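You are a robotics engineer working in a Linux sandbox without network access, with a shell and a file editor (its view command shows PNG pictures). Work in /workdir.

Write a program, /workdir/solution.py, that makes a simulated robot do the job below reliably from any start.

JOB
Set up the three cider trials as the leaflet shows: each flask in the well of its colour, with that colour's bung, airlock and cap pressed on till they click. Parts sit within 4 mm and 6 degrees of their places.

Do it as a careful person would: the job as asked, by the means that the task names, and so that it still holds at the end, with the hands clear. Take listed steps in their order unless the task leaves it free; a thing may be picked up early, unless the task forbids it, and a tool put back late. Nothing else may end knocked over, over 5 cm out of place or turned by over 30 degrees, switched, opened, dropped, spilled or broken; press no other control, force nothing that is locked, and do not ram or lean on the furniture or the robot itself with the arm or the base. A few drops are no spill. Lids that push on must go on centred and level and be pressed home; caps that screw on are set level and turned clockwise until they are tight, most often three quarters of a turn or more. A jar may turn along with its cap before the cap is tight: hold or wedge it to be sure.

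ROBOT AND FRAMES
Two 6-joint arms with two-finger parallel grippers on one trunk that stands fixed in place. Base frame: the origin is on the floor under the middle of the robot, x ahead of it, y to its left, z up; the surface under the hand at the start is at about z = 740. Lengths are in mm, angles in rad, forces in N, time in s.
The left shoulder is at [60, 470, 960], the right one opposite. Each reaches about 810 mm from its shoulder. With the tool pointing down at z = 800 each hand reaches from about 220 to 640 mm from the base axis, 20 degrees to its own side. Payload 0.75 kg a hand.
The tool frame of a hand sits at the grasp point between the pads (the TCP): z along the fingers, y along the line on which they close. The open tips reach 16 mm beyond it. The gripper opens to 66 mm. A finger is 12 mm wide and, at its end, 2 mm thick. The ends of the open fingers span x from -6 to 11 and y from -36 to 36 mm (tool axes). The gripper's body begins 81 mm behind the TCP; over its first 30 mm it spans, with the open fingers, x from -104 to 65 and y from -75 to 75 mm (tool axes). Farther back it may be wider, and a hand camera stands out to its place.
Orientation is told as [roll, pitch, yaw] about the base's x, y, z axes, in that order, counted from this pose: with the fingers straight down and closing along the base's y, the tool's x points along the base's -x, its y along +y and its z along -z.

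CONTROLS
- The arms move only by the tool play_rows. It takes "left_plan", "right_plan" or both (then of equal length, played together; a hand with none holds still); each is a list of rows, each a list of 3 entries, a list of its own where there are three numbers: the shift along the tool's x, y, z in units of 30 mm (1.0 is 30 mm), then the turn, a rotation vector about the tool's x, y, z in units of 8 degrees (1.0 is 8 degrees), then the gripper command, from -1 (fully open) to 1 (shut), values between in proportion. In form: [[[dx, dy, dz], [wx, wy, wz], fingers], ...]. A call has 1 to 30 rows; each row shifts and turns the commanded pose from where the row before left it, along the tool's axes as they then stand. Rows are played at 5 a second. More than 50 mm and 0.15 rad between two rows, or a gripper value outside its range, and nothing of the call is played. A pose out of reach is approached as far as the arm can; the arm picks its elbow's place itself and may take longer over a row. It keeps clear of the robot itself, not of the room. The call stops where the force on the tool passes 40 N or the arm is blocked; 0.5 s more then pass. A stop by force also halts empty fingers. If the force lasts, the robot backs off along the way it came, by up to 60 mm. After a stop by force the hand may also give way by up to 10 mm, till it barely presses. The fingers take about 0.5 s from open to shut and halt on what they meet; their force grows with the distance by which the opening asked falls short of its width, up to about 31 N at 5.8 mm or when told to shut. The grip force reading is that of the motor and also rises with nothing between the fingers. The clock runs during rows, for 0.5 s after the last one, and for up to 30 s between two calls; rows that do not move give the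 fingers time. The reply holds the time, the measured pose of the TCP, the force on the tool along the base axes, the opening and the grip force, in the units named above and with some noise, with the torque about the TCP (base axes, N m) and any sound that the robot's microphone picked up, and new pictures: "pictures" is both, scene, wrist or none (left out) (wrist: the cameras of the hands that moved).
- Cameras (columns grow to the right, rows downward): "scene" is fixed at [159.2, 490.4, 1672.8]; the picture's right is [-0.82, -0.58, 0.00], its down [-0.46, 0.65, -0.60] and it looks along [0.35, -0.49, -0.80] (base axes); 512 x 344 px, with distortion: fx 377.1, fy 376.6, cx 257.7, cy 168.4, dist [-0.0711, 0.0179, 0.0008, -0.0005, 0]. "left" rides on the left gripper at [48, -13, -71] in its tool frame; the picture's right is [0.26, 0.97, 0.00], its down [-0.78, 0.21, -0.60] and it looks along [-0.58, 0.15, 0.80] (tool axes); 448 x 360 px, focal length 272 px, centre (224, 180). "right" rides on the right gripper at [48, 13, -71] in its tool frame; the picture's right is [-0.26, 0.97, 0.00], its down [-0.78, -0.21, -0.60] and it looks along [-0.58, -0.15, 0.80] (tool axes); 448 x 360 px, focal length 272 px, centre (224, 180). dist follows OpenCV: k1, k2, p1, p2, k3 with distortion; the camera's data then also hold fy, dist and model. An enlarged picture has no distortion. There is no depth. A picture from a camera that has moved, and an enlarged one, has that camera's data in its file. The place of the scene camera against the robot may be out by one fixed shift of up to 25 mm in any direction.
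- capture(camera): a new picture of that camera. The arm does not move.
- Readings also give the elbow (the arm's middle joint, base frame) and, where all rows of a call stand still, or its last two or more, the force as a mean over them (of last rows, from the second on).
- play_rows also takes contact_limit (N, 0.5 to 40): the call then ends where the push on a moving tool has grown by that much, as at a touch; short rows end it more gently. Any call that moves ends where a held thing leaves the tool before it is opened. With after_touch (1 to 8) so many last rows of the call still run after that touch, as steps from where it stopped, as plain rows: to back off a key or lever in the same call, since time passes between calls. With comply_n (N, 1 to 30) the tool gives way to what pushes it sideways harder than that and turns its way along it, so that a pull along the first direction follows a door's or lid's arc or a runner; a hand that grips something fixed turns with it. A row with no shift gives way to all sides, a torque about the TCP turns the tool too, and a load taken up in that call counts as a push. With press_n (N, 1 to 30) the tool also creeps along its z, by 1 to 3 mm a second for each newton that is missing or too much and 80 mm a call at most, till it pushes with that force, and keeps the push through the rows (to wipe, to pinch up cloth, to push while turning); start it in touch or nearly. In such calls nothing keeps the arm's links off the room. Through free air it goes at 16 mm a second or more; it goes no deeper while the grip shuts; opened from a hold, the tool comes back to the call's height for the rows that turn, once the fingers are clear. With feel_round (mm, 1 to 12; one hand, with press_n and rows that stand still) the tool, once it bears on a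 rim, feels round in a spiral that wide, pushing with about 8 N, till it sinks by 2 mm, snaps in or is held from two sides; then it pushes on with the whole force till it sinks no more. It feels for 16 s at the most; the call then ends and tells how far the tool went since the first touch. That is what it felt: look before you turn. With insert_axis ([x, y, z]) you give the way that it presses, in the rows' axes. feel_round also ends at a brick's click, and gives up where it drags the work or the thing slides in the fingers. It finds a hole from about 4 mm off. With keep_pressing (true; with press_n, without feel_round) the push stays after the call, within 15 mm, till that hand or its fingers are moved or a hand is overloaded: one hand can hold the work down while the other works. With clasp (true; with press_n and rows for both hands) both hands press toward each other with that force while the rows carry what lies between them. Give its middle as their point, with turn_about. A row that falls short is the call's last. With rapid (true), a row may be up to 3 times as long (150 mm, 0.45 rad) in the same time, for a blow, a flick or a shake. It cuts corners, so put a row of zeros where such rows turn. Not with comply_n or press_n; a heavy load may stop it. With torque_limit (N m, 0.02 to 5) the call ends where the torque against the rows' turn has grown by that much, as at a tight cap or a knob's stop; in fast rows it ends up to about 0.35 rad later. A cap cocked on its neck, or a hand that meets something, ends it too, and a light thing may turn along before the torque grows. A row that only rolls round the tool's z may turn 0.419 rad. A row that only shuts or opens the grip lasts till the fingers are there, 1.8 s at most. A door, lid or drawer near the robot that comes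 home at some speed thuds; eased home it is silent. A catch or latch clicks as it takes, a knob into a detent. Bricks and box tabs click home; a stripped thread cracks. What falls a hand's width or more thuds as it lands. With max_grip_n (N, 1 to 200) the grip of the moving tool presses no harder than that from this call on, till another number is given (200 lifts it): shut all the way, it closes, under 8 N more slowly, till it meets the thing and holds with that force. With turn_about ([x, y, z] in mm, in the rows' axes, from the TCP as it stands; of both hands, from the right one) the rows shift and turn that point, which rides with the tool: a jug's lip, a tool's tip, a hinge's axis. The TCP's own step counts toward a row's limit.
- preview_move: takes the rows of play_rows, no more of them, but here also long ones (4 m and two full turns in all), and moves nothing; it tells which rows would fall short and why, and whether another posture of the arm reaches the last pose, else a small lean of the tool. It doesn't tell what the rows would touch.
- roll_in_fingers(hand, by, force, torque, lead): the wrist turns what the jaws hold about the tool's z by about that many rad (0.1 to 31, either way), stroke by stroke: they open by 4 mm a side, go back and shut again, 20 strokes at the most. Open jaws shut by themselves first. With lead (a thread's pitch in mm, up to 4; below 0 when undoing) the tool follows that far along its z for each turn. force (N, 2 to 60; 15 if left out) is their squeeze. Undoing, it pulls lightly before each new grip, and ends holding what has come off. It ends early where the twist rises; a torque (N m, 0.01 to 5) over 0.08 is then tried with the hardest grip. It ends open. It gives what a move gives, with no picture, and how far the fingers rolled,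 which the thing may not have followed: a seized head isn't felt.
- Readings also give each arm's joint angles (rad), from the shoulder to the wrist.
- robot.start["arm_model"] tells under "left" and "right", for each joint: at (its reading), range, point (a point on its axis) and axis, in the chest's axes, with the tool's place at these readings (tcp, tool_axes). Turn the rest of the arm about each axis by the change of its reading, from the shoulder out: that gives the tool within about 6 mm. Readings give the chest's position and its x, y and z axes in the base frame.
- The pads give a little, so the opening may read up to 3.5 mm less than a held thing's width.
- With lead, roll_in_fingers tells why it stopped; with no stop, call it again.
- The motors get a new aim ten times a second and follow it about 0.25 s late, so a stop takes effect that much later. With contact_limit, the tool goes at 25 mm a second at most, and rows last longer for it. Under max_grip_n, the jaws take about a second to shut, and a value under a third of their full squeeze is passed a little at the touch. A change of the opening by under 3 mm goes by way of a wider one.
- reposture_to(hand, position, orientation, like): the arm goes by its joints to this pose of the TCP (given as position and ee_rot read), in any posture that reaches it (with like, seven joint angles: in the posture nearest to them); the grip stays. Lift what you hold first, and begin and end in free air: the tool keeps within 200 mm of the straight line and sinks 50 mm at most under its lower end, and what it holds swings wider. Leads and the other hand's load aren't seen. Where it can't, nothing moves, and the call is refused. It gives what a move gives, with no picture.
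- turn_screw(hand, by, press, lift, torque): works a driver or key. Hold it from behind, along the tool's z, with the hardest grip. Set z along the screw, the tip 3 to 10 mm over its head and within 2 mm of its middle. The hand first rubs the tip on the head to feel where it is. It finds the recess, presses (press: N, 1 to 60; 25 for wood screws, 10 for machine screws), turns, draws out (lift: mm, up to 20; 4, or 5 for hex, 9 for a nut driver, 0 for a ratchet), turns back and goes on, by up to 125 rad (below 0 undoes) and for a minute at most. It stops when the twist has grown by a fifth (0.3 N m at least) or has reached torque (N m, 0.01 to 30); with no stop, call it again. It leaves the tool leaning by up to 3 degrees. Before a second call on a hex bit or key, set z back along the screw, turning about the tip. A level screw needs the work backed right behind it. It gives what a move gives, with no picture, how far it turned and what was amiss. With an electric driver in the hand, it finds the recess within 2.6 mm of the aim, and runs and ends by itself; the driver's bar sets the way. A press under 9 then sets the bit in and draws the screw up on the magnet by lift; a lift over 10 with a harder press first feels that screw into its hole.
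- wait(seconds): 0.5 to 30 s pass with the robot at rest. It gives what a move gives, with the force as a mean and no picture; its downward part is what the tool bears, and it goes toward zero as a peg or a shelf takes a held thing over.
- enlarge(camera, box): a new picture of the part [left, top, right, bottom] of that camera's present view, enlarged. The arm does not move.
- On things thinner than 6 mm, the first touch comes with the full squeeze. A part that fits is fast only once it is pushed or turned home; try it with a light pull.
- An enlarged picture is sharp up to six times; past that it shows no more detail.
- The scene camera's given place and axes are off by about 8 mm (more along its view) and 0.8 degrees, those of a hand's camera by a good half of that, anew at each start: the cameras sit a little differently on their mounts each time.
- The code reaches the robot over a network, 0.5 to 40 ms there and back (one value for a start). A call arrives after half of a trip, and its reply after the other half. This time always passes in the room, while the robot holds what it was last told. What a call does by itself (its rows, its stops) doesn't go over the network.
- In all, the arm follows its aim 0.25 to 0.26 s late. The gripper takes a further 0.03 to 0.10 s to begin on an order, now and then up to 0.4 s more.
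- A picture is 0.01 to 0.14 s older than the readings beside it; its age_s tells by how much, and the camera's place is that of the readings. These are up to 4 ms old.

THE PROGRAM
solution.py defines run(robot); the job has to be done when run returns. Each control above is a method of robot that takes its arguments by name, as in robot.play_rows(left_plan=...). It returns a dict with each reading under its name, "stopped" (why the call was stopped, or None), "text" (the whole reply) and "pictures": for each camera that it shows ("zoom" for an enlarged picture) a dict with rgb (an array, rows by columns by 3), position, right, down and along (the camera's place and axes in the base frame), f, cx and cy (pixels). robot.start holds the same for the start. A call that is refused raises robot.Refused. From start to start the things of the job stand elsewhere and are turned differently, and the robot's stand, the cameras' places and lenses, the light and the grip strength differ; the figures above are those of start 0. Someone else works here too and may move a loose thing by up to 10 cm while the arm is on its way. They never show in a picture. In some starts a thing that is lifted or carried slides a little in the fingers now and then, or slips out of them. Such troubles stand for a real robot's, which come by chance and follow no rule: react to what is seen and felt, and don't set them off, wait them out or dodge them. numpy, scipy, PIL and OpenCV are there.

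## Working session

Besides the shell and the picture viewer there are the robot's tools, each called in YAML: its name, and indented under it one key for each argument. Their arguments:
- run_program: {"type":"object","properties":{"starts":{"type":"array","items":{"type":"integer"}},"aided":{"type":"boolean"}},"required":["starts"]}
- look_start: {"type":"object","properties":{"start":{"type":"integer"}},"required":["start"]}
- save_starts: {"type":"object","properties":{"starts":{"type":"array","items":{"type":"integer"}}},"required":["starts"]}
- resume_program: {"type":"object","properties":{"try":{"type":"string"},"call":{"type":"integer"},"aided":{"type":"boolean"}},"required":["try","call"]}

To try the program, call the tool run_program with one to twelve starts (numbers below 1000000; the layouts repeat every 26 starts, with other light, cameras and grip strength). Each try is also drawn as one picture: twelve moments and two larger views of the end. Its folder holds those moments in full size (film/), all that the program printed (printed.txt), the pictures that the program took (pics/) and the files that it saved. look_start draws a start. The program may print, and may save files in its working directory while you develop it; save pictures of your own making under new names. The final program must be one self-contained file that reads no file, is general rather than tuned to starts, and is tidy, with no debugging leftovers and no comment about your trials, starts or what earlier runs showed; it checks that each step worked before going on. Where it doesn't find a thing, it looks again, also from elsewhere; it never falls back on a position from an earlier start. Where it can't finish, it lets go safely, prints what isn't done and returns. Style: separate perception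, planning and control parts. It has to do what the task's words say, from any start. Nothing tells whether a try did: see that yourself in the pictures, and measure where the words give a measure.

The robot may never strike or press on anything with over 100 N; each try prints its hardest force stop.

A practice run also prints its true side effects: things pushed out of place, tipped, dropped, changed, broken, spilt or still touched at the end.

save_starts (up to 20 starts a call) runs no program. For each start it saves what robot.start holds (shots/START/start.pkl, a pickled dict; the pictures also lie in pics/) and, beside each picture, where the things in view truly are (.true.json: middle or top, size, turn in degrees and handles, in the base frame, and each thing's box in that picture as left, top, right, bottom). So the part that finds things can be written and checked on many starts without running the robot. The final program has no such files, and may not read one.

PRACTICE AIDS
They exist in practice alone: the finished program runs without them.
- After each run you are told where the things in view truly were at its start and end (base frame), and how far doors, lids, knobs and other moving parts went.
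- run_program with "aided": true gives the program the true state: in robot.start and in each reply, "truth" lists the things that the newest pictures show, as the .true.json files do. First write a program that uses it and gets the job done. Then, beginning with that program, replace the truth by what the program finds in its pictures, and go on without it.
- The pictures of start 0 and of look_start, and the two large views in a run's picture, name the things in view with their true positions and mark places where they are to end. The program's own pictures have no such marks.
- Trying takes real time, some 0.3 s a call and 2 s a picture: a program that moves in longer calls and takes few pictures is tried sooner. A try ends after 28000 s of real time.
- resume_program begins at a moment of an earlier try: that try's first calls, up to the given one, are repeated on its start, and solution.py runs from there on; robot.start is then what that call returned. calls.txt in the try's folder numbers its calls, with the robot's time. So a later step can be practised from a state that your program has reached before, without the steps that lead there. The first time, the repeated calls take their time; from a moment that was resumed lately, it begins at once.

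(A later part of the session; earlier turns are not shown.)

```bash
cd /workdir && cat src/d_planning.py
```

```text
# ======================================================================================
# Planning
# ======================================================================================

ROBOT_BODY = [Solid(box((-300, 185), (-700, 700), (600, 838)))] + [
    Solid(box((-60, 150), (y - 90, y + 90), (800, 1030))) for y in (-470, 470)]
STRAY_FLASK = Solid(revolved([(140, 0), (140, SHAPES["flask"].height)]))
FINGER_GAP = 7.0
TIP_CENTRE = np.array([np.mean(TIP_X), 0, TIP_Z])


class Room:
    """The table and a set of solids to keep clear of."""

    ENOUGH = 60.0

    def __init__(self, solids):
        self.solids = ROBOT_BODY + solids
        self.lows = np.array([solid.corners.min(axis=0) for solid in self.solids])
        self.highs = np.array([solid.corners.max(axis=0) for solid in self.solids])

    def gap(self, points, enough=ENOUGH):
        """The least distance of the points from the solids, up to what is enough."""
        lows, highs, least = self.lows - enough, self.highs + enough, enough
        for i in np.nonzero(np.all((lows < points.max(axis=0)) & (highs > points.min(axis=0)), axis=1))[0]:
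            near = points[np.all((points > lows[i]) & (points < highs[i]), axis=1)]
            least = self.solids[i].distance(near).min(initial=least)
        return least

    def clearance(self, kinematics, q, opening, load=None):
        """How free an arm is; the farther a part is from the fingertips, the more room it asks for."""
        elbow, wrist, _, tool = kinematics.links(q)
        fingers = np.vstack([transform(tool @ frame, FINGER_SKIN) for frame in finger_frames(opening)])
        body = transform(tool, BODY_SKIN)
        gaps = [self.gap(fingers), fingers[:, 2].min() - TABLE + 8,
                self.gap(body) - 4, body[:, 2].min() - TABLE - 4,
                self.gap(np.linspace((elbow + wrist) / 2, wrist, 6), 2 * self.ENOUGH) - FOREARM_RADIUS - 8]
        if load is not None:
            carried = transform(tool, load)
            gaps += [self.gap(carried), carried[:, 2].min() - TABLE]
        return min(gaps)


@dataclass(eq=False)
class Grip:
    """The tool's pose in a round thing's frame, up to a spin about the thing's axis."""
    pose: np.ndarray
    width: float
    cost: float
    for_pressing: bool


def grips_on(width, floor, overshoot, tilts, for_pressing=True, flips=(0,), cost=0.0):
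    """Grips whose fingertips end at the floor's height and reach a little past the axis."""
    grips = []
    for tilt, flip in itertools.product(np.array(tilts) * DEG, flips):
        axes = leaning(0, tilt) @ turn_z(flip * np.pi)
        tip = np.array([overshoot, 0, np.ptp(TIP_X) / 2]) * np.sin(tilt) + UP * floor
        grips.append(Grip(make_pose(tip - axes @ TIP_CENTRE, axes), width, cost, for_pressing))
    return grips


GRIPS = {
    "flask": grips_on(36, 104, 12, range(0, 61, 5)),
    "bung": grips_on(34, 17.5, 7, range(0, 56, 5)),
    "cap": grips_on(39, 3.5, 7, range(0, 56, 5)),
    "airlock": (grips_on(32, 44, 9, range(10, 91, 5), flips=(0, 1))
                + grips_on(32, 58, 9, range(100, 141, 10), False, (0, 1))
                + grips_on(15.6, 17, 4.5, (70, 80, 90), False, (0, 1), cost=1.5)),
}


@dataclass
class Stance:
    """A hand holding a thing at one place, and how wide it can open there."""
    hand: str
    grip: Grip
    pose: np.ndarray
    tool: np.ndarray
    q: np.ndarray
    opening: float
    cost: float


class Site:
    """A place of a thing, with the best stance there for each hand and grip."""

    LEAST_CLEARANCE, GOOD_CLEARANCE = 2.0, 10.0

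    def __init__(self, world, kind, pose, room, pressing=False, side_leans=range(-45, 46, 9), grips=None):
        self.world, self.kind, self.room, self.grips = world, kind, room, grips or GRIPS[kind]
        spins = np.array(side_leans) - 90 if is_lying(pose) else np.arange(0, 360, 7.5)
        self.poses = pose @ make_pose(axes=turn_z(spins * DEG))
        self.tools = self.poses @ np.array([grip.pose for grip in self.grips])[:, None]
        self.rise = 45.0 + (WELL_DEPTH if kind == "flask" else 0)
        self.postures, self.costs, self.stances = {}, {}, {}
        for hand, arm in world.arms.items():
            q, above = arm.posture(self.tools), arm.posture(shifted(self.tools, UP * self.rise))
            cost = arm.kinematics.strain(q, pressing) + 0.5 * np.abs(q - above).max(axis=-1)
            cost += 0.8 * self.tools[..., 2, 1] ** 2 / 0.25 + 0.5 * (1 - self.tools[..., 2, 2] ** 2) * (1 + pressing)
            cost += np.array([grip.cost if grip.for_pressing or not pressing else np.inf
                              for grip in self.grips])[:, None]
            self.postures[hand], self.costs[hand] = q, np.nan_to_num(cost, nan=np.inf, posinf=np.inf)

    def bounds(self, hand):
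        return self.costs[hand].min(axis=1)

    def stance(self, hand, index):
        if (hand, index) not in self.stances:
            best = None
            for spin in np.argsort(self.costs[hand][index]):
                if self.costs[hand][index, spin] >= (best.cost if best else np.inf):
                    break
                stance = self.tried(hand, index, spin)
                if stance and (best is None or stance.cost < best.cost):
                    best = stance
            self.stances[hand, index] = best
        return self.stances[hand, index]

    def tried(self, hand, index, spin):
        arm, grip, tool = self.world.arms[hand], self.grips[index], self.tools[index, spin]
        q = self.postures[hand][index, spin]

        def clearance(opening):
            lowest = min(transform(tool @ frame, FINGER_END)[:, 2].min() for frame in finger_frames(opening))
            least = self.room.clearance(arm.kinematics, q, opening) if lowest > TABLE + 1.5 else -np.inf
            for height in (20, self.rise) if least > self.LEAST_CLEARANCE else ():
                above = arm.kinematics.solve(shifted(tool, UP * height))
                least = min(least, self.room.clearance(arm.kinematics, above, opening))
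            return least

        narrow = grip.width + 2 * FINGER_GAP
        least = clearance(narrow)
        if least < self.LEAST_CLEARANCE:
            return None
        opening = FULL_OPENING if clearance(FULL_OPENING) > min(least, self.GOOD_CLEARANCE) - 0.5 else narrow
        tight = max(self.GOOD_CLEARANCE - least, 0) / (self.GOOD_CLEARANCE - self.LEAST_CLEARANCE)
        cost = self.costs[hand][index, spin] + 2 * tight ** 2
        return Stance(hand, grip, self.poses[spin], tool, q, opening, cost)


@dataclass
class Transfer:
    """One hand takes a thing at one place and brings it to another."""
    take: Stance
    bring: Stance
    final: bool = False

    @property
    def cost(self):
        return self.take.cost + self.bring.cost


def transfer_bounds(source, target):
    return sorted((bound, hand, index) for hand in HANDS
                  for index, bound in enumerate(source.bounds(hand) + target.bounds(hand)))


def best_transfer(source, target, limit=np.inf):
    best = None
    for bound, hand, index in transfer_bounds(source, target):
        if bound >= (best.cost if best else limit):
            break
        take = source.stance(hand, index)
        bring = take and target.stance(hand, index)
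        if bring and take.cost + bring.cost < (best.cost if best else limit):
            best = Transfer(take, bring)
    return best


class Planner:
    """Decides, from the world model alone, how things are taken, where they go and how to look."""

    RELAY_COST = 2.0
    PATH_MARGIN = 24.0

    def __init__(self, world):
        self.world = world

    def room(self, without=(), arm=None):
        """The furniture, the things that no hand holds, and an arm if one is named."""
        solids = self.world.furniture() + (self.world.arm_solids(arm) if arm else [])
        for thing in self.world.known():
            if thing not in without and (thing.place not in HANDS or thing.place == arm):
                solids += self.world.solids_of(thing)
        for flask in (self.world.things["flask", colour] for colour in COLOURS):
            if not flask.place and flask.last_seen is not None:
                solids.append(STRAY_FLASK.at(make_pose(flask.last_seen)))
        return Room(solids)

    def later_room(self, thing):
        """The room as it may be when the thing's turn has come, with the stacks built that high."""
        solids = self.world.furniture()
        for neighbour in self.world.known("stand", *STACK):
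            if neighbour is not thing:
                level = STACK.index(neighbour.kind) if neighbour.kind in STACK else np.inf
                if level <= STACK.index(thing.kind):
                    solids += self.world.solids_of(neighbour, self.world.seat(neighbour))
                if level >= STACK.index(thing.kind) and neighbour.place == "table":
                    solids += self.world.solids_of(neighbour)
        return Room(solids)

    # ---- taking things to their places

    def seat_site(self, thing, room):
        return Site(self.world, thing.kind, self.world.seat(thing), room, pressing=True)

    def free_spots(self, thing, room):
        """Resting poses on the table in front of the rack and beside it, well clear of all else."""
        middle = self.world.pose(self.world.things["well", "green"])[:3, 3]
        azimuths = np.arange(0, 2 * np.pi, 30 * DEG) if thing.kind in LYING_KINDS else [0.0]
        step = 50 if thing.kind in LYING_KINDS else 30
        for x, y in itertools.product(np.arange(270, middle[0] + 100, step), middle[1] + np.arange(-420, 421, step)):
            for azimuth in azimuths:
                pose = resting_pose(thing.kind, (x, y), azimuth)
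                gap = room.gap(transform(pose, thing.shape.skin))
                if gap > 14:
                    yield pose, max(40 - gap, 0) / 26

    def relay(self, thing, source, seat, now, later, limit):
        """The first leg of the best way by a spot on the table, and the cost of both legs."""
        options = []
        for pose, crowding in self.free_spots(thing, Room(now.solids + later.solids)):
            spot = Site(self.world, thing.kind, pose, now, side_leans=[0])
            bound = transfer_bounds(source, spot)[0][0] + transfer_bounds(spot, seat)[0][0] + crowding
            options.append((bound, crowding, pose, spot))
        best = None
        for bound, crowding, pose, spot in sorted(options, key=lambda option: option[0])[:60]:
            if bound >= limit - (0.3 if best else 0):
                break
            first = best_transfer(source, spot, limit - crowding)
            again = first and Site(self.world, thing.kind, pose, later, side_leans=[0])
            second = first and best_transfer(again, seat, limit - crowding - first.cost)
            if second:
                best, limit = first, first.cost + second.cost + crowding
        return best, limit

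    def next_transfer(self, thing):
        """The thing's way to its seat, or to a spot on the table from which that way is better."""
        room = self.room(without=[thing])
        source, seat = Site(self.world, thing.kind, self.world.pose(thing), room), self.seat_site(thing, room)
        direct = best_transfer(source, seat)
        limit = direct.cost - self.RELAY_COST if direct else np.inf
        detour = limit > 1.5 and self.relay(thing, source, seat, room, room, limit)[0]
        if direct and not detour:
            direct.final = True
        return detour or direct

    def early_transfer(self, thing):
        """A move to a better spot for a part that will be hard to take once the stacks stand."""
        now, later = self.room(without=[thing]), self.later_room(thing)
        at_present, then = (Site(self.world, thing.kind, self.world.pose(thing), room) for room in (now, later))
        seat = self.seat_site(thing, later)
        direct = best_transfer(then, seat)
        limit = direct.cost - self.RELAY_COST if direct else np.inf
        return limit > 1.5 and self.relay(thing, at_present, seat, now, later, limit)[0]

    def stance_with(self, thing, pose, pressing=False):
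        """The best stance at the pose for a thing as it is held, or None."""
        hand = thing.place
        grip = Grip(inverse(self.world.local_pose(thing)), self.world.arms[hand].state.opening + 2, 0.0, True)
        site = Site(self.world, thing.kind, pose, self.room(), pressing, range(0, 360, 5), [grip])
        return site.stance(hand, 0)

    def put_away(self, thing):
        """A stance in which a held thing can be left on the table, near to where it is; or None."""
        here = self.world.pose(thing)[:3, 3]
        spots = sorted(self.free_spots(thing, self.room()), key=lambda spot: norm(spot[0][:3, 3] - here) + 200 * spot[1])
        return next(filter(None, (self.stance_with(thing, pose) for pose, _ in spots)), None)

    # ---- paths

    def carried_skin(self, hand):
        held = self.world.held_by(hand)
        return transform(self.world.local_pose(held), held.shape.skin) if held else None

    def lifted(self, hand, q, height):
        """The posture raised to that height, and drawn in as far as it must be."""
        arm = self.world.arms[hand]
        tool = arm.kinematics.forward(q)
        inward = -turn_z(q[0])[:, 0] * np.arange(0, 200, 20)[:, None]
        postures = arm.posture(shifted(tool, inward + UP * (height - tool[2, 3])))
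        return next((p for p in postures if np.abs(p - q).max() < 1.3), None)

    def route(self, hand, goal):
        """Postures to go through by the joints, ending at the goal, or None."""
        arm, room, load = self.world.arms[hand], self.room(arm=other(hand)), self.carried_skin(hand)
        kinematics, held = arm.kinematics, self.world.held_by(hand)
        start = kinematics.solve(arm.tool())

        def clearance(q):
            return room.clearance(kinematics, q, arm.state.opening, load)

        ends = [(kinematics.forward(q)[:3, 3], clearance(q)) for q in (start, goal)]

        @functools.lru_cache(None)
        def passable(a, b):
            a, b = np.array(a), np.array(b)
            for q in np.linspace(a, b, int(kinematics.effort(a, b) / 20) + 2):
                tool = kinematics.forward(q)
                needed = min(self.PATH_MARGIN, *(gap - 2 + 0.2 * norm(tool[:3, 3] - at) for at, gap in ends))
                if clearance(q) < needed:
                    return False
                if held and held.kind == "flask" and (tool @ self.world.local_pose(held))[2, 2] < np.cos(20 * DEG):
                    return False
            return True

        def ways_up(q):
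            z = kinematics.forward(q)[2, 3]
            raised = [self.lifted(hand, q, height) for height in (870, 930, 990, 1050, 1110) if height > z + 25]
            return [[]] + [[p] for p in raised if p is not None]

        middles = [[]] + ways_up((start + goal) / 2)[1:]
        paths = [[start] + a + b + c + [goal] for a, b, c in itertools.product(ways_up(start), middles, ways_up(goal))]
        paths.sort(key=lambda path: sum(kinematics.effort(a, b) + 40 for a, b in zip(path, path[1:])))
        return next((path[1:] for path in paths
                     if all(passable(tuple(a), tuple(b)) for a, b in zip(path, path[1:]))), None)

    def parking(self, hand):
        tool = make_pose([330, 500 * SIDE[hand], 1060], leaning(0, 0))
        return self.world.arms[hand].kinematics.solve(tool)

    def is_clear(self, hand):
        arm = self.world.arms[hand]
        q = arm.kinematics.solve(arm.tool())
        return self.room().clearance(arm.kinematics, q, arm.state.opening, self.carried_skin(hand)) > 16

    def in_the_way(self, hand, q):
        """Whether the other arm is close to this posture of the hand."""
        kinematics = self.world.arms[hand].kinematics
        points = np.vstack([transform(kinematics.forward(q), hand_skin(FULL_OPENING)),
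                            kinematics.forearm_solid(q).corners])
        return min(solid.distance(points).min() for solid in self.world.arm_solids(other(hand))) < 55

    # ---- looking

    def path_to_view(self, hand, things, near=None, across=None, elevations=(15, 75), distance=150):
        """A path to a posture from which the hand's camera sees the things, or None: close to the posture
        near, from about the given distance, and if it can, square to the level direction across."""
        world, arm = self.world, self.world.arms[hand]
        near = arm.state.q if near is None else near
        centre = np.mean([world.mark_centre(thing) for thing in things], axis=0)
        azimuth, tilt, flip, aim, length = (values.ravel() for values in np.meshgrid(
            np.arange(0, 360, 15) * DEG, np.arange(-30, 61, 15) * DEG, (0, np.pi),
            np.array([18, 33, 46]) * DEG, distance * np.array([0.85, 1, 1.3, 1.7, 2.2])))
        axes = turn_z(azimuth) @ turn_y(-tilt) @ FINGERS_DOWN @ turn_z(flip)
        eye = arm.mount()[:3, 3]
        local = np.column_stack([-np.sin(aim), np.full(len(aim), -eye[1] / 110), np.cos(aim)])
        rays = np.einsum("nij,nj->ni", axes, local)
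        tools = make_pose(centre - rays * length[:, None] - axes @ eye, axes)
        postures, elevation = arm.posture(tools), np.arcsin(-rays[:, 2].clip(-1, 1)) / DEG
        cost = 0.3 * np.abs(postures - near) @ [2, 2, 2, 1, 1, 0.7] + 0.3 * arm.kinematics.strain(postures, False)
        cost += 0.7 * length / distance + np.maximum(elevations[0] - elevation, elevation - elevations[1]).clip(0) / 8
        if across is not None:
            cost += 5 * (rays @ across) ** 2
        room, views = self.room(), []
        for i in np.argsort(cost)[:np.isfinite(cost).sum()]:
            if len(views) > 5 and cost[i] > min(views)[0]:
                break
            if room.clearance(arm.kinematics, postures[i], arm.state.opening) < 18:
                continue
            shares = [world.share_in_sight(thing, hand, tools[i]) for thing in things]
            if min(shares) > 0.35 and not self.in_the_way(hand, postures[i]):
                views.append((cost[i] + 5 * sum(max(0.9 - share, 0) for share in shares), i))
        paths = (self.route(hand, postures[i]) for _, i in sorted(views)[:6])
        return next((path for path in paths if path), None)

    def window(self, hand, points):
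        """The part of the camera's view to enlarge for these points, or None if that gains little."""
        arm = self.world.arms[hand]
        pixels = arm.lens.project(arm.camera(), points).clip(0, arm.lens.size)
        half = max((np.ptp(pixels, axis=0) / arm.lens.size).max(), 1 / 6) * arm.lens.size / 2
        if half[0] > 0.35 * arm.lens.size[0]:
            return None
        middle = ((pixels.min(axis=0) + pixels.max(axis=0)) / 2).clip(half, arm.lens.size - half)
        return [int(round(value)) for value in (*(middle - half), *(middle + half))]


class Search:
    """Chooses views of the table by the chance that they show the things that are missing."""

    CELLS = box(np.arange(215, 800, 25), np.arange(-675, 676, 25), (TABLE + 20,))

    def __init__(self, planner, things):
        self.planner, self.world = planner, planner.world
        self.chances = {}
        for thing in things:
            chance = np.ones(len(self.CELLS))
            if thing.base is not None:
                chance += 100 * np.exp(-0.5 * (np.linalg.norm(self.CELLS - thing.last_seen, axis=1) / 90) ** 2)
            self.chances[thing] = np.outer((0, 1) if thing.kind == "flask" else (1, 0.2), chance / chance.sum())
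        self.views = []
        for hand, arm in self.world.arms.items():
            for x, y, z, turn, tilt in itertools.product(
                    range(240, 561, 80), range(-20, 621, 80), (1000, 1060), (-50, -25, 0, 25, 50), (-15, 5, 25)):
                position = np.array([x, y * SIDE[hand], z])
                azimuth = azimuth_of(position - arm.kinematics.shoulder) + turn * DEG
                tool = make_pose(position, leaning(azimuth, tilt * DEG))
                q = arm.posture(tool)
                if arm.kinematics.strain(q, False) < 1.2:
                    self.views.append((hand, q, self.quality(hand, tool, [])))

    def quality(self, hand, tool, solids):
        """How well each cell is seen from above, as small parts need, and from the side, as flasks do."""
        arm = self.world.arms[hand]
        camera = tool @ arm.mount()
        eye = camera[:3, 3]
        seen = arm.lens.contains(arm.lens.project(camera, self.CELLS), 25)
        for solid in finger_solids(tool, FULL_OPENING) + solids:
            seen[seen] = ~solid.hides(eye, self.CELLS[seen], 4)
        distance = np.linalg.norm(self.CELLS - eye, axis=1)
        steepness = (eye[2] - self.CELLS[:, 2]) / distance
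        return seen * np.array([np.clip((620 - distance) / 200, 0, 1) * (steepness > 0.55),
                                np.clip((800 - distance) / 250, 0, 1) * np.clip((0.82 - steepness) / 0.1, 0, 1)])

    def next_view(self, hands):
        """The hand and the posture that promise most, or None when little is left to see."""
        chance = sum(chance for thing, chance in self.chances.items() if not thing.place)
        count = sum(not thing.place for thing in self.chances)

        def promise(hand, q, quality):
            return (chance * quality).sum() / count / (1 + 0.12 * np.abs(q - self.world.arms[hand].state.q).sum())

        room, options = self.planner.room(), []
        for hand, q, _ in sorted((view for view in self.views if view[0] in hands), key=lambda v: -promise(*v))[:40]:
            kinematics = self.world.arms[hand].kinematics
            if room.clearance(kinematics, q, FULL_OPENING) > 25:
                options.append((hand, q, self.quality(hand, kinematics.forward(q), room.solids[len(ROBOT_BODY):])))
        best = max(options, key=lambda option: promise(*option), default=None)
        if best is None or promise(*best) < 0.004:
            return None
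        self.views = [view for view in self.views if view[1] is not best[1]]
        for chance in self.chances.values():
            chance *= 1 - 0.75 * best[2]
        return best[:2]
```

```bash
cd /workdir && cat src/e_control.py src/g_job.py
```

```text
# ======================================================================================
# Control
# ======================================================================================

class Setback(Exception):
    """A step did not work out; it may be tried again."""


class Arm:
    """Moves one arm. The command runs ahead of the joints by their sag and their friction."""

    OWN_SAG = np.array([0, 3.6, 1.5, 28, 5.9, 0]) * 1e-3
    LOAD_SAG = np.array([0, 4.5, 7.0, 60, 20, 0]) * 1e-3
    FRICTION = np.array([4.0, 12.5, 6.0, 1.5, 3.0, 5.5]) * 1e-3

    def __init__(self, robot, hand):
        self.robot, self.world, self.hand = robot, robot.world, hand
        self.model = self.world.arms[hand]
        self.kinematics = self.model.kinematics
        self.lag, self.borne, self.fingers = np.zeros(6), 0.0, -1.0

    @property
    def q(self):
        return self.model.state.q

    @property
    def opening(self):
        return self.model.state.opening

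    def take(self, reply):
        q = self.kinematics.solve(read_pose(reply, self.hand))
        rough = self.kinematics.from_reading(reply[f"{self.hand}_joint angles"])
        if not np.abs(q - rough).max() < 0.03:
            q = rough
        if self.model.state:
            self.lag = np.clip(self.lag + self.q - q, -self.FRICTION, self.FRICTION)
        self.force = np.array(reply[f"{self.hand}_force"])
        self.model.take(ArmState(q, reply[f"{self.hand}_opening"], self.kinematics.gravity(q, self.borne)))

    def command(self, q, lag, load):
        own = self.kinematics.gravity(q, 0.0)
        sag = self.OWN_SAG * own + self.LOAD_SAG * (self.kinematics.gravity(q, load) - own)
        return self.kinematics.forward(q - sag + lag)

    def row(self, shift=np.zeros(3), turn=np.zeros(3)):
        return [(shift / 30).tolist(), (turn / (8 * DEG)).tolist(), self.fingers]

    def rows_through(self, path, load):
        """Rows that take the joints through the path, and the lag that they will end with."""
        q, lag, rows = self.q, self.lag, []
        before = self.command(q, lag, self.borne)
        for point in path:
            lag = np.clip(lag + (point - q) * 6, -self.FRICTION, self.FRICTION)
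            q, after = point, self.command(point, lag, load)
            step = inverse(before) @ after
            parts = int(max(norm(step[:3, 3]) / 48, norm(rotation_vector(step)) / 0.145)) + 1
            for part in range(parts):
                piece = inverse(blend(before, after, part / parts)) @ blend(before, after, (part + 1) / parts)
                rows.append(self.row(piece[:3, 3], rotation_vector(piece)))
            before = after
        return rows, lag

    def play(self, rows):
        """Plays rows, and notes what became of a held thing."""
        reply = self.robot.call("play_rows", **{f"{self.hand}_plan": rows}, pictures="none")
        held = self.world.held_by(self.hand)
        if held and held.kind != "flask" and re.search("snap|click", str(reply.get("heard"))):
            held.clicked = norm(self.world.off_seat(held)) < SEAT_DEPTH[held.kind] + 5
        if held and self.opening < 5:
            self.world.lost(held)
            raise Setback(f"the {held} slipped out of the fingers")
        if reply["stopped"]:
            self.lag = np.zeros(6)
            raise Setback(f"the {self.hand} hand was stopped: {reply['stopped']}")

    def follow(self, path, push=0.0):
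        """Plays a path of joint readings while bearing down with the push."""
        load = self.world.load(self.hand) - push / 9.81
        rows, lag = self.rows_through(path, load)
        rows.append(self.row())
        self.borne = load
        for part in np.array_split(np.arange(len(rows)), -(-len(rows) // 30)):
            self.play([rows[i] for i in part])
        self.lag = np.clip(lag + path[-1] - self.q, -self.FRICTION, self.FRICTION)

    def paced(self, corners, pace):
        """Points along a joint-space polyline, at most pace mm apart, eased in and out."""
        fine = np.vstack([corners[0]] + [np.linspace(a, b, 13)[1:] for a, b in zip(corners, corners[1:])])
        poses = [self.kinematics.forward(q) for q in fine]
        steps = [inverse(a) @ b for a, b in zip(poses, poses[1:])]
        effort = np.cumsum([0] + [max(norm(step[:3, 3]), 300 * norm(rotation_vector(step)), 1e-6) for step in steps])
        count = int(effort[-1] / pace) + 1
        speed = np.convolve(np.ones(count), np.ones(3 if count > 2 else 1))
        stations = np.cumsum(speed) / speed.sum() * effort[-1]
        return np.column_stack([np.interp(stations, effort, joint) for joint in fine.T])

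    def readings_for(self, poses):
        readings = [self.model.reading_for(pose, self.world.load(self.hand)) for pose in poses]
        if np.isnan(readings).any():
            raise Setback(f"the {self.hand} hand cannot reach that far")
        return readings

    def travel(self, postures):
        """Goes by the joints through the true postures."""
        corners = [self.q] + self.readings_for([self.kinematics.forward(q) for q in postures])
        pace = 30 if self.world.held_by(self.hand) else 45
        self.follow(np.vstack([self.paced(leg, pace) for leg in zip(corners, corners[1:])]))

    def slide(self, goal, pace=12, push=0.0):
        """Goes straight to a true pose."""
        start = self.model.tool()
        count = int(norm(goal[:3, 3] - start[:3, 3]) / 25) + 1
        readings = self.readings_for([blend(start, goal, (i + 1) / count) for i in range(count)])
        self.follow(self.paced([self.q] + readings, pace), push)

    def settle(self, goal, point, across, height, tries=5):
        """Closes the last millimetres till a point of the tool is that near its place at the goal."""
        for _ in range(tries):
            tool = self.model.tool()
            off = transform(tool, point) - transform(goal, point)
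            if norm(off[:2]) < across and abs(off[2]) < height and norm(rotation_vector(tool @ inverse(goal))) < DEG:
                return
            self.slide(shifted(goal, UP * np.clip(off[2], -height / 2, height / 2)))

    def rise(self, height):
        self.slide(shifted(self.model.tool(), UP * height))

    def set_opening(self, opening):
        self.fingers = float(np.clip(1 - 2 * opening / FULL_OPENING, -1, 1))
        self.play([self.row()])


class Robot:
    """The two arms and their cameras; every reply goes into the world model."""

    def __init__(self, robot, world):
        self.robot, self.world = robot, world
        self.arms = {hand: Arm(self, hand) for hand in HANDS}
        self.take(robot.start)

    def take(self, reply):
        for hand, arm in self.arms.items():
            if f"{hand}_position" in reply:
                arm.take(reply)

    def call(self, control, **arguments):
        try:
            reply = getattr(self.robot, control)(**arguments)
        except self.robot.Refused as refusal:
            raise Setback(f"{control} was refused: {refusal}") from refusal
        self.take(reply)
        return reply

    def picture(self, hand, window=None):
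        """A new picture of a hand's camera, or an enlarged one of a window of its view."""
        if window is None:
            data = self.call("capture", camera=hand)["pictures"][hand]
        else:
            data = self.call("enlarge", camera=hand, box=window)["pictures"]["zoom"]
        return Picture(hand, data, {name: arm.state for name, arm in self.world.arms.items()})


# ======================================================================================
# The job
# ======================================================================================

class Job:
    """The leaflet's steps: all flasks, then all bungs, all airlocks and all caps."""

    TRIES = 7

    def __init__(self, robot):
        self.skills = Skills(robot)
        self.world, self.planner = self.skills.world, self.skills.planner
        self.steps = [self.world.things[kind, colour] for kind in STACK for colour in COLOURS]
        self.reasons = {}

    def do(self):
        self.persist(self.skills.survey)
        for part in self.steps[len(COLOURS):]:
            if part.place and self.world.things["well", part.colour].place:
                self.persist(self.bring_forward, part)
        for thing in self.steps:
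            if self.world.support(thing).place == "stack":
                self.persist(self.install, thing)

    def persist(self, action, *things):
        """Repeats an action till it goes through; in the end the hands are empty."""
        for _ in range(self.TRIES):
            try:
                return action(*things)
            except Setback as setback:
                self.reasons.update(dict.fromkeys(things, str(setback)))
                self.back_off()
        self.empty_hands()

    def back_off(self):
        """Lifts a hand that is close to anything."""
        for hand, arm in self.skills.arms.items():
            with contextlib.suppress(Setback):
                if not self.planner.is_clear(hand):
                    arm.rise(45)
                if not self.world.held_by(hand):
                    arm.set_opening(FULL_OPENING)

    def empty_hands(self):
        for hand in HANDS:
            for _ in range(3):
                with contextlib.suppress(Setback):
                    if (thing := self.world.held_by(hand)) and (stance := self.planner.put_away(thing)):
                        self.skills.set_down(thing, stance)

    def bring_forward(self, part):
        """Moves a part that the stacks would stand in the way of."""
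        self.empty_hands()
        if transfer := self.skills.approach(part, self.planner.early_transfer):
            self.skills.take(part, transfer.take)
            self.skills.set_down(part, transfer.bring)

    def install(self, thing):
        """Takes a thing to its seat, by way of the table if it needs another hand or grip."""
        self.empty_hands()
        for _ in range(3):
            transfer = self.skills.approach(thing, self.planner.next_transfer)
            if not transfer:
                break
            self.skills.take(thing, transfer.take)
            if transfer.final:
                return self.skills.put_home(thing, transfer.bring)
            self.skills.set_down(thing, transfer.bring)
        raise Setback(f"no hand can bring the {thing} to its place")

    def finish(self):
        """Takes the hands away and tells what is not done."""
        self.empty_hands()
        for hand in HANDS * 2:
            with contextlib.suppress(Setback):
                self.skills.park(hand)
        undone = [thing for thing in self.steps if thing.place != "stack"]
        for thing in undone:
            print(f"Not done: the {thing} is not in place; {self.reasons.get(thing, 'what it goes on is not there')}.")
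        if not undone:
            print("The three trials are set up.")


def run(robot):
    job = Job(robot)
    try:
        job.do()
    finally:
        job.finish()
```

```bash
cd /workdir && cat src/f_skills.py; cat dev/rec.py dev/full.py dev/build.py
```

```text
class Skills:
    """What the hands can do: go somewhere, look, search, take a thing, set it down, press it home."""

    PUSHES = (3, 6, 9, 12, 15, 18, 22)

    def __init__(self, robot):
        self.world = World(robot.start)
        self.robot = Robot(robot, self.world)
        self.planner = Planner(self.world)
        self.arms = self.robot.arms

    # ---- moving

    def go(self, hand, q):
        """Takes an arm to a posture on a free path; the other arm gives way if it must."""
        path = None if self.planner.in_the_way(hand, q) else self.planner.route(hand, q)
        if path is None:
            self.park(other(hand))
            path = self.planner.route(hand, q)
        self.travel(hand, path)

    def park(self, hand):
        parking = self.planner.parking(hand)
        if np.abs(self.arms[hand].q - parking).max() > 0.15:
            self.travel(hand, self.planner.route(hand, parking))

    def travel(self, hand, path):
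        if path is None:
            raise Setback(f"the {hand} hand has no free path")
        self.arms[hand].travel(path)

    # ---- looking

    def look_closely(self, hand, things, margin=9):
        """Takes a picture that is enlarged around the things; tells which of them were seen."""
        marks = np.vstack([transform(self.world.pose(thing), mark) for thing in things for mark in thing.shape.marks])
        window = self.planner.window(hand, (marks[:, None] + box(*[(-margin, margin)] * 3)).reshape(-1, 3))
        return self.world.observe(self.robot.picture(hand, window), things)

    def look_around(self, hand):
        """Takes a whole picture, and a closer one of each patch that may be a missing thing."""
        picture = self.robot.picture(hand)
        seen = self.world.observe(picture)
        for thing in [thing for thing in seen if not thing.place and thing.kind in STACK]:
            for hint in self.world.candidates(thing, picture)[:1]:
                window = self.planner.window(hand, transform(hint.pose, thing.shape.skin * 1.5))
                if window and hint.match > 0.45:
                    seen.update(self.world.observe(self.robot.picture(hand, window), [thing]))
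        return seen

    def survey(self):
        """Calibrates the cameras and finds the rack, the leaflet and the loose things."""
        for hand in HANDS:
            self.arms[hand].set_opening(FULL_OPENING)
            self.park(hand)
        search, pictures = Search(self.planner, list(self.world.things.values())), []
        for hand in HANDS:
            for _ in range(6):
                self.go(*search.next_view([hand]))
                pictures.append(self.robot.picture(hand))
            self.world.calibrate_camera([picture for picture in pictures if picture.hand == hand])
        wells = [self.world.things["well", colour] for colour in COLOURS]
        self.world.review(pictures * 2, wells)
        self.world.locate_leaflet(pictures)
        while not (self.world.leaflet and all(well.place for well in wells)) and (view := search.next_view(HANDS)):
            self.go(*view)
            pictures.append(self.robot.picture(view[0]))
            self.world.observe(pictures[-1], wells)
            self.world.locate_leaflet(pictures)
        for well in self.world.known("well"):
            well.place = "stack"
        self.world.review(pictures)
        self.search(search)

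    def search(self, search):
        """Looks from one new place after another till nothing is missing or nothing is left unseen."""
        while any(not thing.place for thing in search.chances) and (view := search.next_view(HANDS)):
            self.go(*view)
            self.look_around(view[0])

    def find(self, thing):
        """Searches for the thing if it is missing, and for any flask that could be knocked over."""
        missing = [t for t in self.world.things.values()
                   if not t.place and (t is thing or t.kind == "flask" and t.last_seen is not None)]
        if missing:
            self.search(Search(self.planner, missing))
        if not thing.place:
            raise Setback(f"the {thing} is nowhere to be seen")

    # ---- taking

    def approach(self, thing, plan):
        """Looks at the thing with the hand that is to take it, and plans anew from what it sees."""
        checked_by = None
        for _ in range(6):
            self.find(thing)
            transfer = plan(thing)
            if not transfer or transfer.take.hand == checked_by:
                return transfer
            hand, q = transfer.take.hand, transfer.take.q
            if self.planner.in_the_way(hand, q):
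                self.park(other(hand))
            view = dict(elevations=(25, 50), distance=230) if thing.kind == "flask" else dict(elevations=(45, 85))
            path = self.planner.path_to_view(hand, [thing], q, **view)
            if path:
                self.travel(hand, path)
                seen = self.look_around(hand)[thing]
                if thing.place and not (self.look_closely(hand, [thing])[thing] or seen):
                    self.world.lost(thing)
            checked_by = hand if thing.place else None
        raise Setback(f"the {thing} could not be made out")

    def take(self, thing, stance):
        """Comes down on the thing, grips it and lifts it."""
        hand, arm = stance.hand, self.arms[stance.hand]
        first = self.world.pose(thing)

        def above(height):
            return shifted(self.world.pose(thing) @ inverse(first) @ stance.tool, UP * height)

        arm.set_opening(stance.opening)
        self.go(hand, arm.kinematics.solve(above(40)))
        for height in (12, 0):
            if self.world.share_in_sight(thing, hand) > 0.3:
                seen = self.world.observe(self.robot.picture(hand), [thing])[thing]
                if seen is False or norm(self.world.pose(thing)[:3, 3] - first[:3, 3]) > 10:
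                    raise Setback(f"the {thing} is not where it was")
            arm.slide(above(height))
        arm.settle(above(0), TIP_CENTRE, across=1.8, height=1.5)
        arm.set_opening(0)
        width = arm.opening
        if not -5 < width - stance.grip.width < 2.5:
            arm.set_opening(stance.opening)
            raise Setback(f"the fingers shut to {width:.0f} mm and not on the {thing}")
        self.world.grasped(thing, hand)
        arm.rise(45)

    # ---- bringing

    def tool_for(self, thing, pose, height=0.0):
        """The tool's pose that puts a held thing's foot and axis that high over the pose, with the least turn."""
        now = self.world.pose(thing)
        goal = make_pose(pose[:3, 3] + UP * height, shortest_turn(now[:3, 2], pose[:3, 2]) @ now[:3, :3])
        return goal @ inverse(self.world.local_pose(thing))

    def over_seat(self, thing, height):
        return self.tool_for(thing, self.world.seat(thing), height)

    def carry(self, thing, stance, height):
        """Brings a held thing to that height over the stance, and sees how it lies in the fingers."""
        hand = stance.hand
        self.go(hand, self.arms[hand].kinematics.solve(shifted(stance.tool, UP * height)))
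        self.world.may_have_slid(thing, 2, 3 * DEG)
        if self.world.share_in_sight(thing, hand) > 0.3:
            self.sight_held(hand, [thing])

    def sight_held(self, hand, things):
        """Looks at a held thing, the first one given, and more widely if it has slid."""
        if self.look_closely(hand, things)[things[0]] is False:
            self.world.may_have_slid(things[0], 6, 10 * DEG)
            self.look_closely(hand, things, margin=25)

    def landmarks(self, thing):
        """A held thing, and the part of its stack that shows best where it is to go."""
        support = self.world.support(thing)
        return [thing, self.world.support(support) if support.kind == "airlock" else support]

    def watch(self, thing):
        """Looks at a held thing and its stack from two sides with the other hand's camera."""
        watcher, pair, across = other(thing.place), self.landmarks(thing), None
        for _ in range(2):
            path = self.planner.path_to_view(watcher, pair, across=across, elevations=(10, 40), distance=250)
            if path is None:
                break
            self.travel(watcher, path)
            self.look_around(watcher)
            self.sight_held(watcher, pair)
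            eye = self.arms[watcher].model.camera()[:3, 3]
            across = turn_z(azimuth_of(self.world.mark_centre(thing) - eye))[:, 0]

    def glance(self, thing):
        """One more look by the other hand's camera from where it is."""
        watcher = other(thing.place)
        if self.world.share_in_sight(thing, watcher) > 0.3:
            self.sight_held(watcher, self.landmarks(thing))

    def line_up(self, thing):
        """Brings a held thing's foot just over the mouth into which it is to go."""
        arm, depth = self.arms[thing.place], SEAT_DEPTH[thing.kind]
        arm.slide(self.over_seat(thing, depth + 16))
        self.watch(thing)
        arm.slide(self.over_seat(thing, depth + 9))
        self.world.may_have_slid(thing, 0.5, 0.5 * DEG)
        self.glance(thing)
        arm.settle(self.over_seat(thing, depth + 5), self.world.local_pose(thing)[:3, 3],
                   across=1.2 if thing.kind == "flask" else 0.7, height=2.5)

    def lower(self, thing):
        """Lowers a lined-up thing without force; tells whether it went in."""
        arm, depth = self.arms[thing.place], SEAT_DEPTH[thing.kind]
        for height in np.linspace(depth - 4, 0, 3):
            for _ in range(2):
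                if not thing.clicked and self.world.off_seat(thing)[2] > height + 2.5:
                    arm.slide(self.over_seat(thing, height), pace=6)
            if self.world.off_seat(thing)[2] > max(height + 2.5, depth - 4):
                return False
        return True

    def press(self, thing):
        """Bears down on a thing in its seat, harder and harder till it clicks; a flask is only set down."""
        arm = self.arms[thing.place]
        for push in (5,) if thing.kind == "flask" else self.PUSHES:
            if not thing.clicked:
                arm.slide(self.over_seat(thing, min(self.world.off_seat(thing)[2], 2) - 0.5), push=push)
        if thing.kind == "flask":
            self.world.may_have_slid(thing, 2, DEG)
            self.glance(thing)
            return self.world.off_seat(thing)[2] < 4
        arm.slide(arm.model.tool())
        return thing.clicked

    def put_home(self, thing, stance):
        """Puts a held thing into its seat and lets go of it there."""
        depth = SEAT_DEPTH[thing.kind]
        self.carry(thing, stance, depth + 30)
        for _ in range(3):
            self.line_up(thing)
            home = self.lower(thing) and self.press(thing) or thing.clicked
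            if thing.kind != "flask":
                self.world.may_have_shifted(thing.colour)
            if home:
                return self.let_go(thing, stance, "stack")
            self.arms[stance.hand].rise(depth + 16 - self.world.off_seat(thing)[2])
            self.world.may_have_slid(thing, 2, 3 * DEG)
        raise Setback(f"the {thing} does not go home")

    def set_down(self, thing, stance):
        """Leaves a held thing on the table."""
        arm = self.arms[stance.hand]
        self.carry(thing, stance, 40)
        for height in (12, 3):
            arm.slide(self.tool_for(thing, stance.pose, height))
        arm.slide(self.tool_for(thing, stance.pose, -1), push=1 + 9.81 * thing.shape.mass)
        self.let_go(thing, stance, "table")

    def let_go(self, thing, stance, place):
        arm = self.arms[stance.hand]
        self.world.released(thing, place)
        arm.set_opening(stance.opening)
        arm.rise(45)
        arm.set_opening(FULL_OPENING)
import pickle, time
np.set_printoptions(suppress=True,precision=2,linewidth=200)
class Recorder:
    def __init__(s,robot):
        s._r=robot; s.start=robot.start; s.Refused=robot.Refused; s.log=[('start',{},robot.start)]; s.truth={}; s.note(robot.start)
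    def note(s,r):
        for t in r.get('truth') or []: s.truth[t['name']]=t
    def __getattr__(s,name):
        def f(**k):
            r=getattr(s._r,name)(**k); s.log.append((name,k,r)); s.note(r); return r
        return f
    def save(s): pickle.dump(s.log,open('log.pkl','wb'))
NAMES={'sweet cider flask':('flask','red'),'sharp cider flask':('flask','green'),'bitter cider flask':('flask','blue'),'airlock stand':('stand','wood')}
for _k in ('bung','airlock','cap'):
    for _c in COLOURS: NAMES[f'{_c} {_k}']=(_k,_c)
def note(*a):
    print(*a,file=open('notes.txt','a'))
def errors(world,truth):
    out=[]
    for n,t in truth.items():
        if n not in NAMES: continue
        th=world.things[NAMES[n]]
        if not th.place: out.append(f'{th}:MISSING'); continue
        P=world.pose(th); c=transform(P,UP*th.shape.height/2); e=c-t['centre']; s=f'{th.colour[0]}{th.kind[0]}:{norm(e):.0f}'
        if th.kind=='airlock' and t['tilt']>45: s+=f'@{(azimuth_of(P[:3,2])/DEG-t["yaw"]+180)%180-90:.0f}'
        out.append(s)
    return ' '.join(out)
def freeze(o):
    "plain-data snapshot of a world"
    w=o
    return dict(x=w.estimate.x.copy(),cov=w.estimate.cov.copy(),leaflet=None if w.leaflet is None else w.leaflet.corners,
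        things={k:{a:b for a,b in vars(t).items()} for k,t in w.things.items()},
        arms={h:dict(gains=a.gains,state=dict(vars(a.state))) for h,a in w.arms.items()})
def thaw(w,d):
    w.estimate.x,w.estimate.cov=d['x'].copy(),d['cov'].copy(); w.leaflet=None if d['leaflet'] is None else Solid(d['leaflet'])
    for k,t in d['things'].items(): vars(w.things[k]).update(t)
    for h,a in d['arms'].items(): w.arms[h].gains=a['gains']; w.arms[h].state=ArmState(**a['state'])
    return w
def rel_err(world,truth,thing):
    "estimated and true offset of a thing's middle from its support's"
    def name(t): return next((n for n,k in NAMES.items() if k==(t.kind,t.colour)),None)
    def mid(t): return transform(world.pose(t),UP*t.shape.height/2)
    s=world.support(thing); t=truth.get(name(thing)); u=truth.get(name(s))
    out=f'{thing}: est-true {mid(thing)-t["centre"]} tilt est {angle_between(world.pose(thing)[:3,2],UP)/DEG:.1f} true {t["tilt"]} over seat {world.pose(thing)[:3,3]-world.seat(thing)[:3,3]}' if t else ''
    if t and u: out+=f' true rel {np.array(t["centre"])-u["centre"]} est rel {mid(thing)-mid(s)}'
    return out
def checkpoint(sk,robot,name,**extra):
    pickle.dump(dict(world=freeze(sk.world),arms={h:(a.lag,a.fingers,a.borne) for h,a in sk.arms.items()},start=vars(robot).get('first') or robot.log[0][2],**extra),open(f'cp_{name}.pkl','wb'))
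    note('CHECKPOINT',name,'after call',len(robot.log)-1)
def trace(cls,name,fmt):
    f=getattr(cls,name)
    def g(s,*a,**k):
        r=f(s,*a,**k); note(f'[{len(REC.log)-1}]',fmt(s,r,*a,**k)); return r
    setattr(cls,name,g)
def off(s,goal):
    T=s.model.tool(); return f'{T[:3,3]-goal[:3,3]} {rotation_vector(T@inverse(goal))/DEG}'
trace(Arm,'slide',lambda s,r,goal,**k:f'slide {s.hand} off {off(s,goal)} F {s.force} {k or ""}')
trace(Arm,'travel',lambda s,r,ps,**k:f'travel {s.hand} n={len(ps)} to {s.model.tool()[:3,3].round()} z {s.model.tool()[:3,2]} off {off(s,s.kinematics.forward(ps[-1]))}')
trace(Arm,'set_opening',lambda s,r,o,**k:f'open {s.hand} {o:.0f} -> {s.opening}')
trace(Skills,'look_closely',lambda s,r,h,ts,**k:f'close {h} '+' | '.join(f'{t}={v}' for t,v in r.items())+'  '+(rel_err(s.world,REC.truth,ts[0]) if ts[0].place and ts[0].kind in STACK and s.world.support(ts[0]).place else ''))
trace(Skills,'look_around',lambda s,r,h:f'around {h} '+' '.join(f'{t.colour[0]}{t.kind[0]}{"+" if v else "-"}' for t,v in r.items() if v is not None))
def resume(robot,path):
    cp=pickle.load(open(path,'rb'))
    now=robot.start; robot.first=cp['start']; robot.start=cp['start']
    sk=Skills(robot); thaw(sk.world,cp['world'])
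    for h,(lag,f,*b) in cp['arms'].items(): sk.arms[h].lag,sk.arms[h].fingers,sk.arms[h].borne=lag,f,(b or [0.0])[0]
    robot.start=now; sk.robot.take(now)
    return sk,cp
def said(r):
    "the reply's text without the routine readings"
    return ' / '.join(l for l in r['text'].split('\n') if not any(l.startswith(p) for p in ('left_','right_','chest','clock')))[:400]
import traceback
def wrap(cls,name,before=None,after=None):
    f=getattr(cls,name)
    def g(s,*a,**k):
        if before: before(s,*a,**k)
        try: r=f(s,*a,**k)
        except Setback as e:
            if not getattr(e,'noted',0): note(f'[{len(REC.log)-1}] SETBACK in {name}:',e); e.noted=1; STAT.append(f'{len(REC.log)-1}:{e}')
            raise
        if after: after(s,r,*a,**k)
        return r
    setattr(cls,name,g)
STAT=[]
def _inst(s,t):
    note(f'=== install {t} t={time.time()-T0:.0f}s'); checkpoint(s.skills,REC,f'{len(REC.log)-1}_{t.colour}_{t.kind}')
wrap(Job,'install',_inst); wrap(Job,'bring_forward'); wrap(Skills,'set_down',lambda s,t,st:(note(f'set_down {t} at {st.pose[:3,3].round()}'),STAT.append(f'relay {t.colour[0]}{t.kind[0]}')))
wrap(Skills,'survey',None,lambda s,r:(note('survey',sum(n in('capture','enlarge') for n,_,_ in REC.log),f'{time.time()-T0:.0f}s',errors(s.world,REC.truth),s.world.leaflet is not None),checkpoint(s,REC,'survey')))
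wrap(Skills,'take',lambda s,t,st:note(f'take {t} {st.hand} cost {st.cost:.2f} open {st.opening:.0f} at {st.pose[:3,3].round()} z {st.tool[:3,2]}'))
wrap(Skills,'put_home',lambda s,t,st:note(f'put_home {t} cost {st.cost:.2f} open {st.opening:.0f} z {st.tool[:3,2]}'))
wrap(Skills,'lower',None,lambda s,r,t:(note(f'lower {t} {r} {s.world.off_seat(t)} clicked {t.clicked}'),r or STAT.append(f'{len(REC.log)-1}:blocked {t}')))
wrap(Skills,'press',None,lambda s,r,t:(note(f'press {t} {r} {s.world.off_seat(t)}'),r or STAT.append(f'{len(REC.log)-1}:noclick {t}')))
trace(Robot,'call',lambda s,r,c,**k:'') if 0 else None
_call=Robot.call
def _c(s,c,**k):
    r=_call(s,c,**k)
    if r.get('heard') or r.get('stopped'): note(f'[{len(REC.log)-1}] heard {r.get("heard")} stopped {r.get("stopped")}')
    return r
Robot.call=_c
_run=run
def run(robot):
    global REC,T0
    REC=robot=Recorder(robot); T0=time.time()
    try: _run(robot)
    except Exception: note(traceback.format_exc()); STAT.append('CRASH'); raise
    finally:
        note(f'END {time.time()-T0:.0f}s cpu {time.process_time():.0f}s',len(robot.log),'calls;',' | '.join(STAT)); robot.save()
import sys,glob
parts=sorted(glob.glob('/workdir/src/[a-z]_*.py'))+[f'/workdir/dev/{n}.py' for n in sys.argv[1:]]
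open('/workdir/solution.py','w').write('\n\n'.join(open(p).read().strip('\n')+'\n' for p in parts))
```

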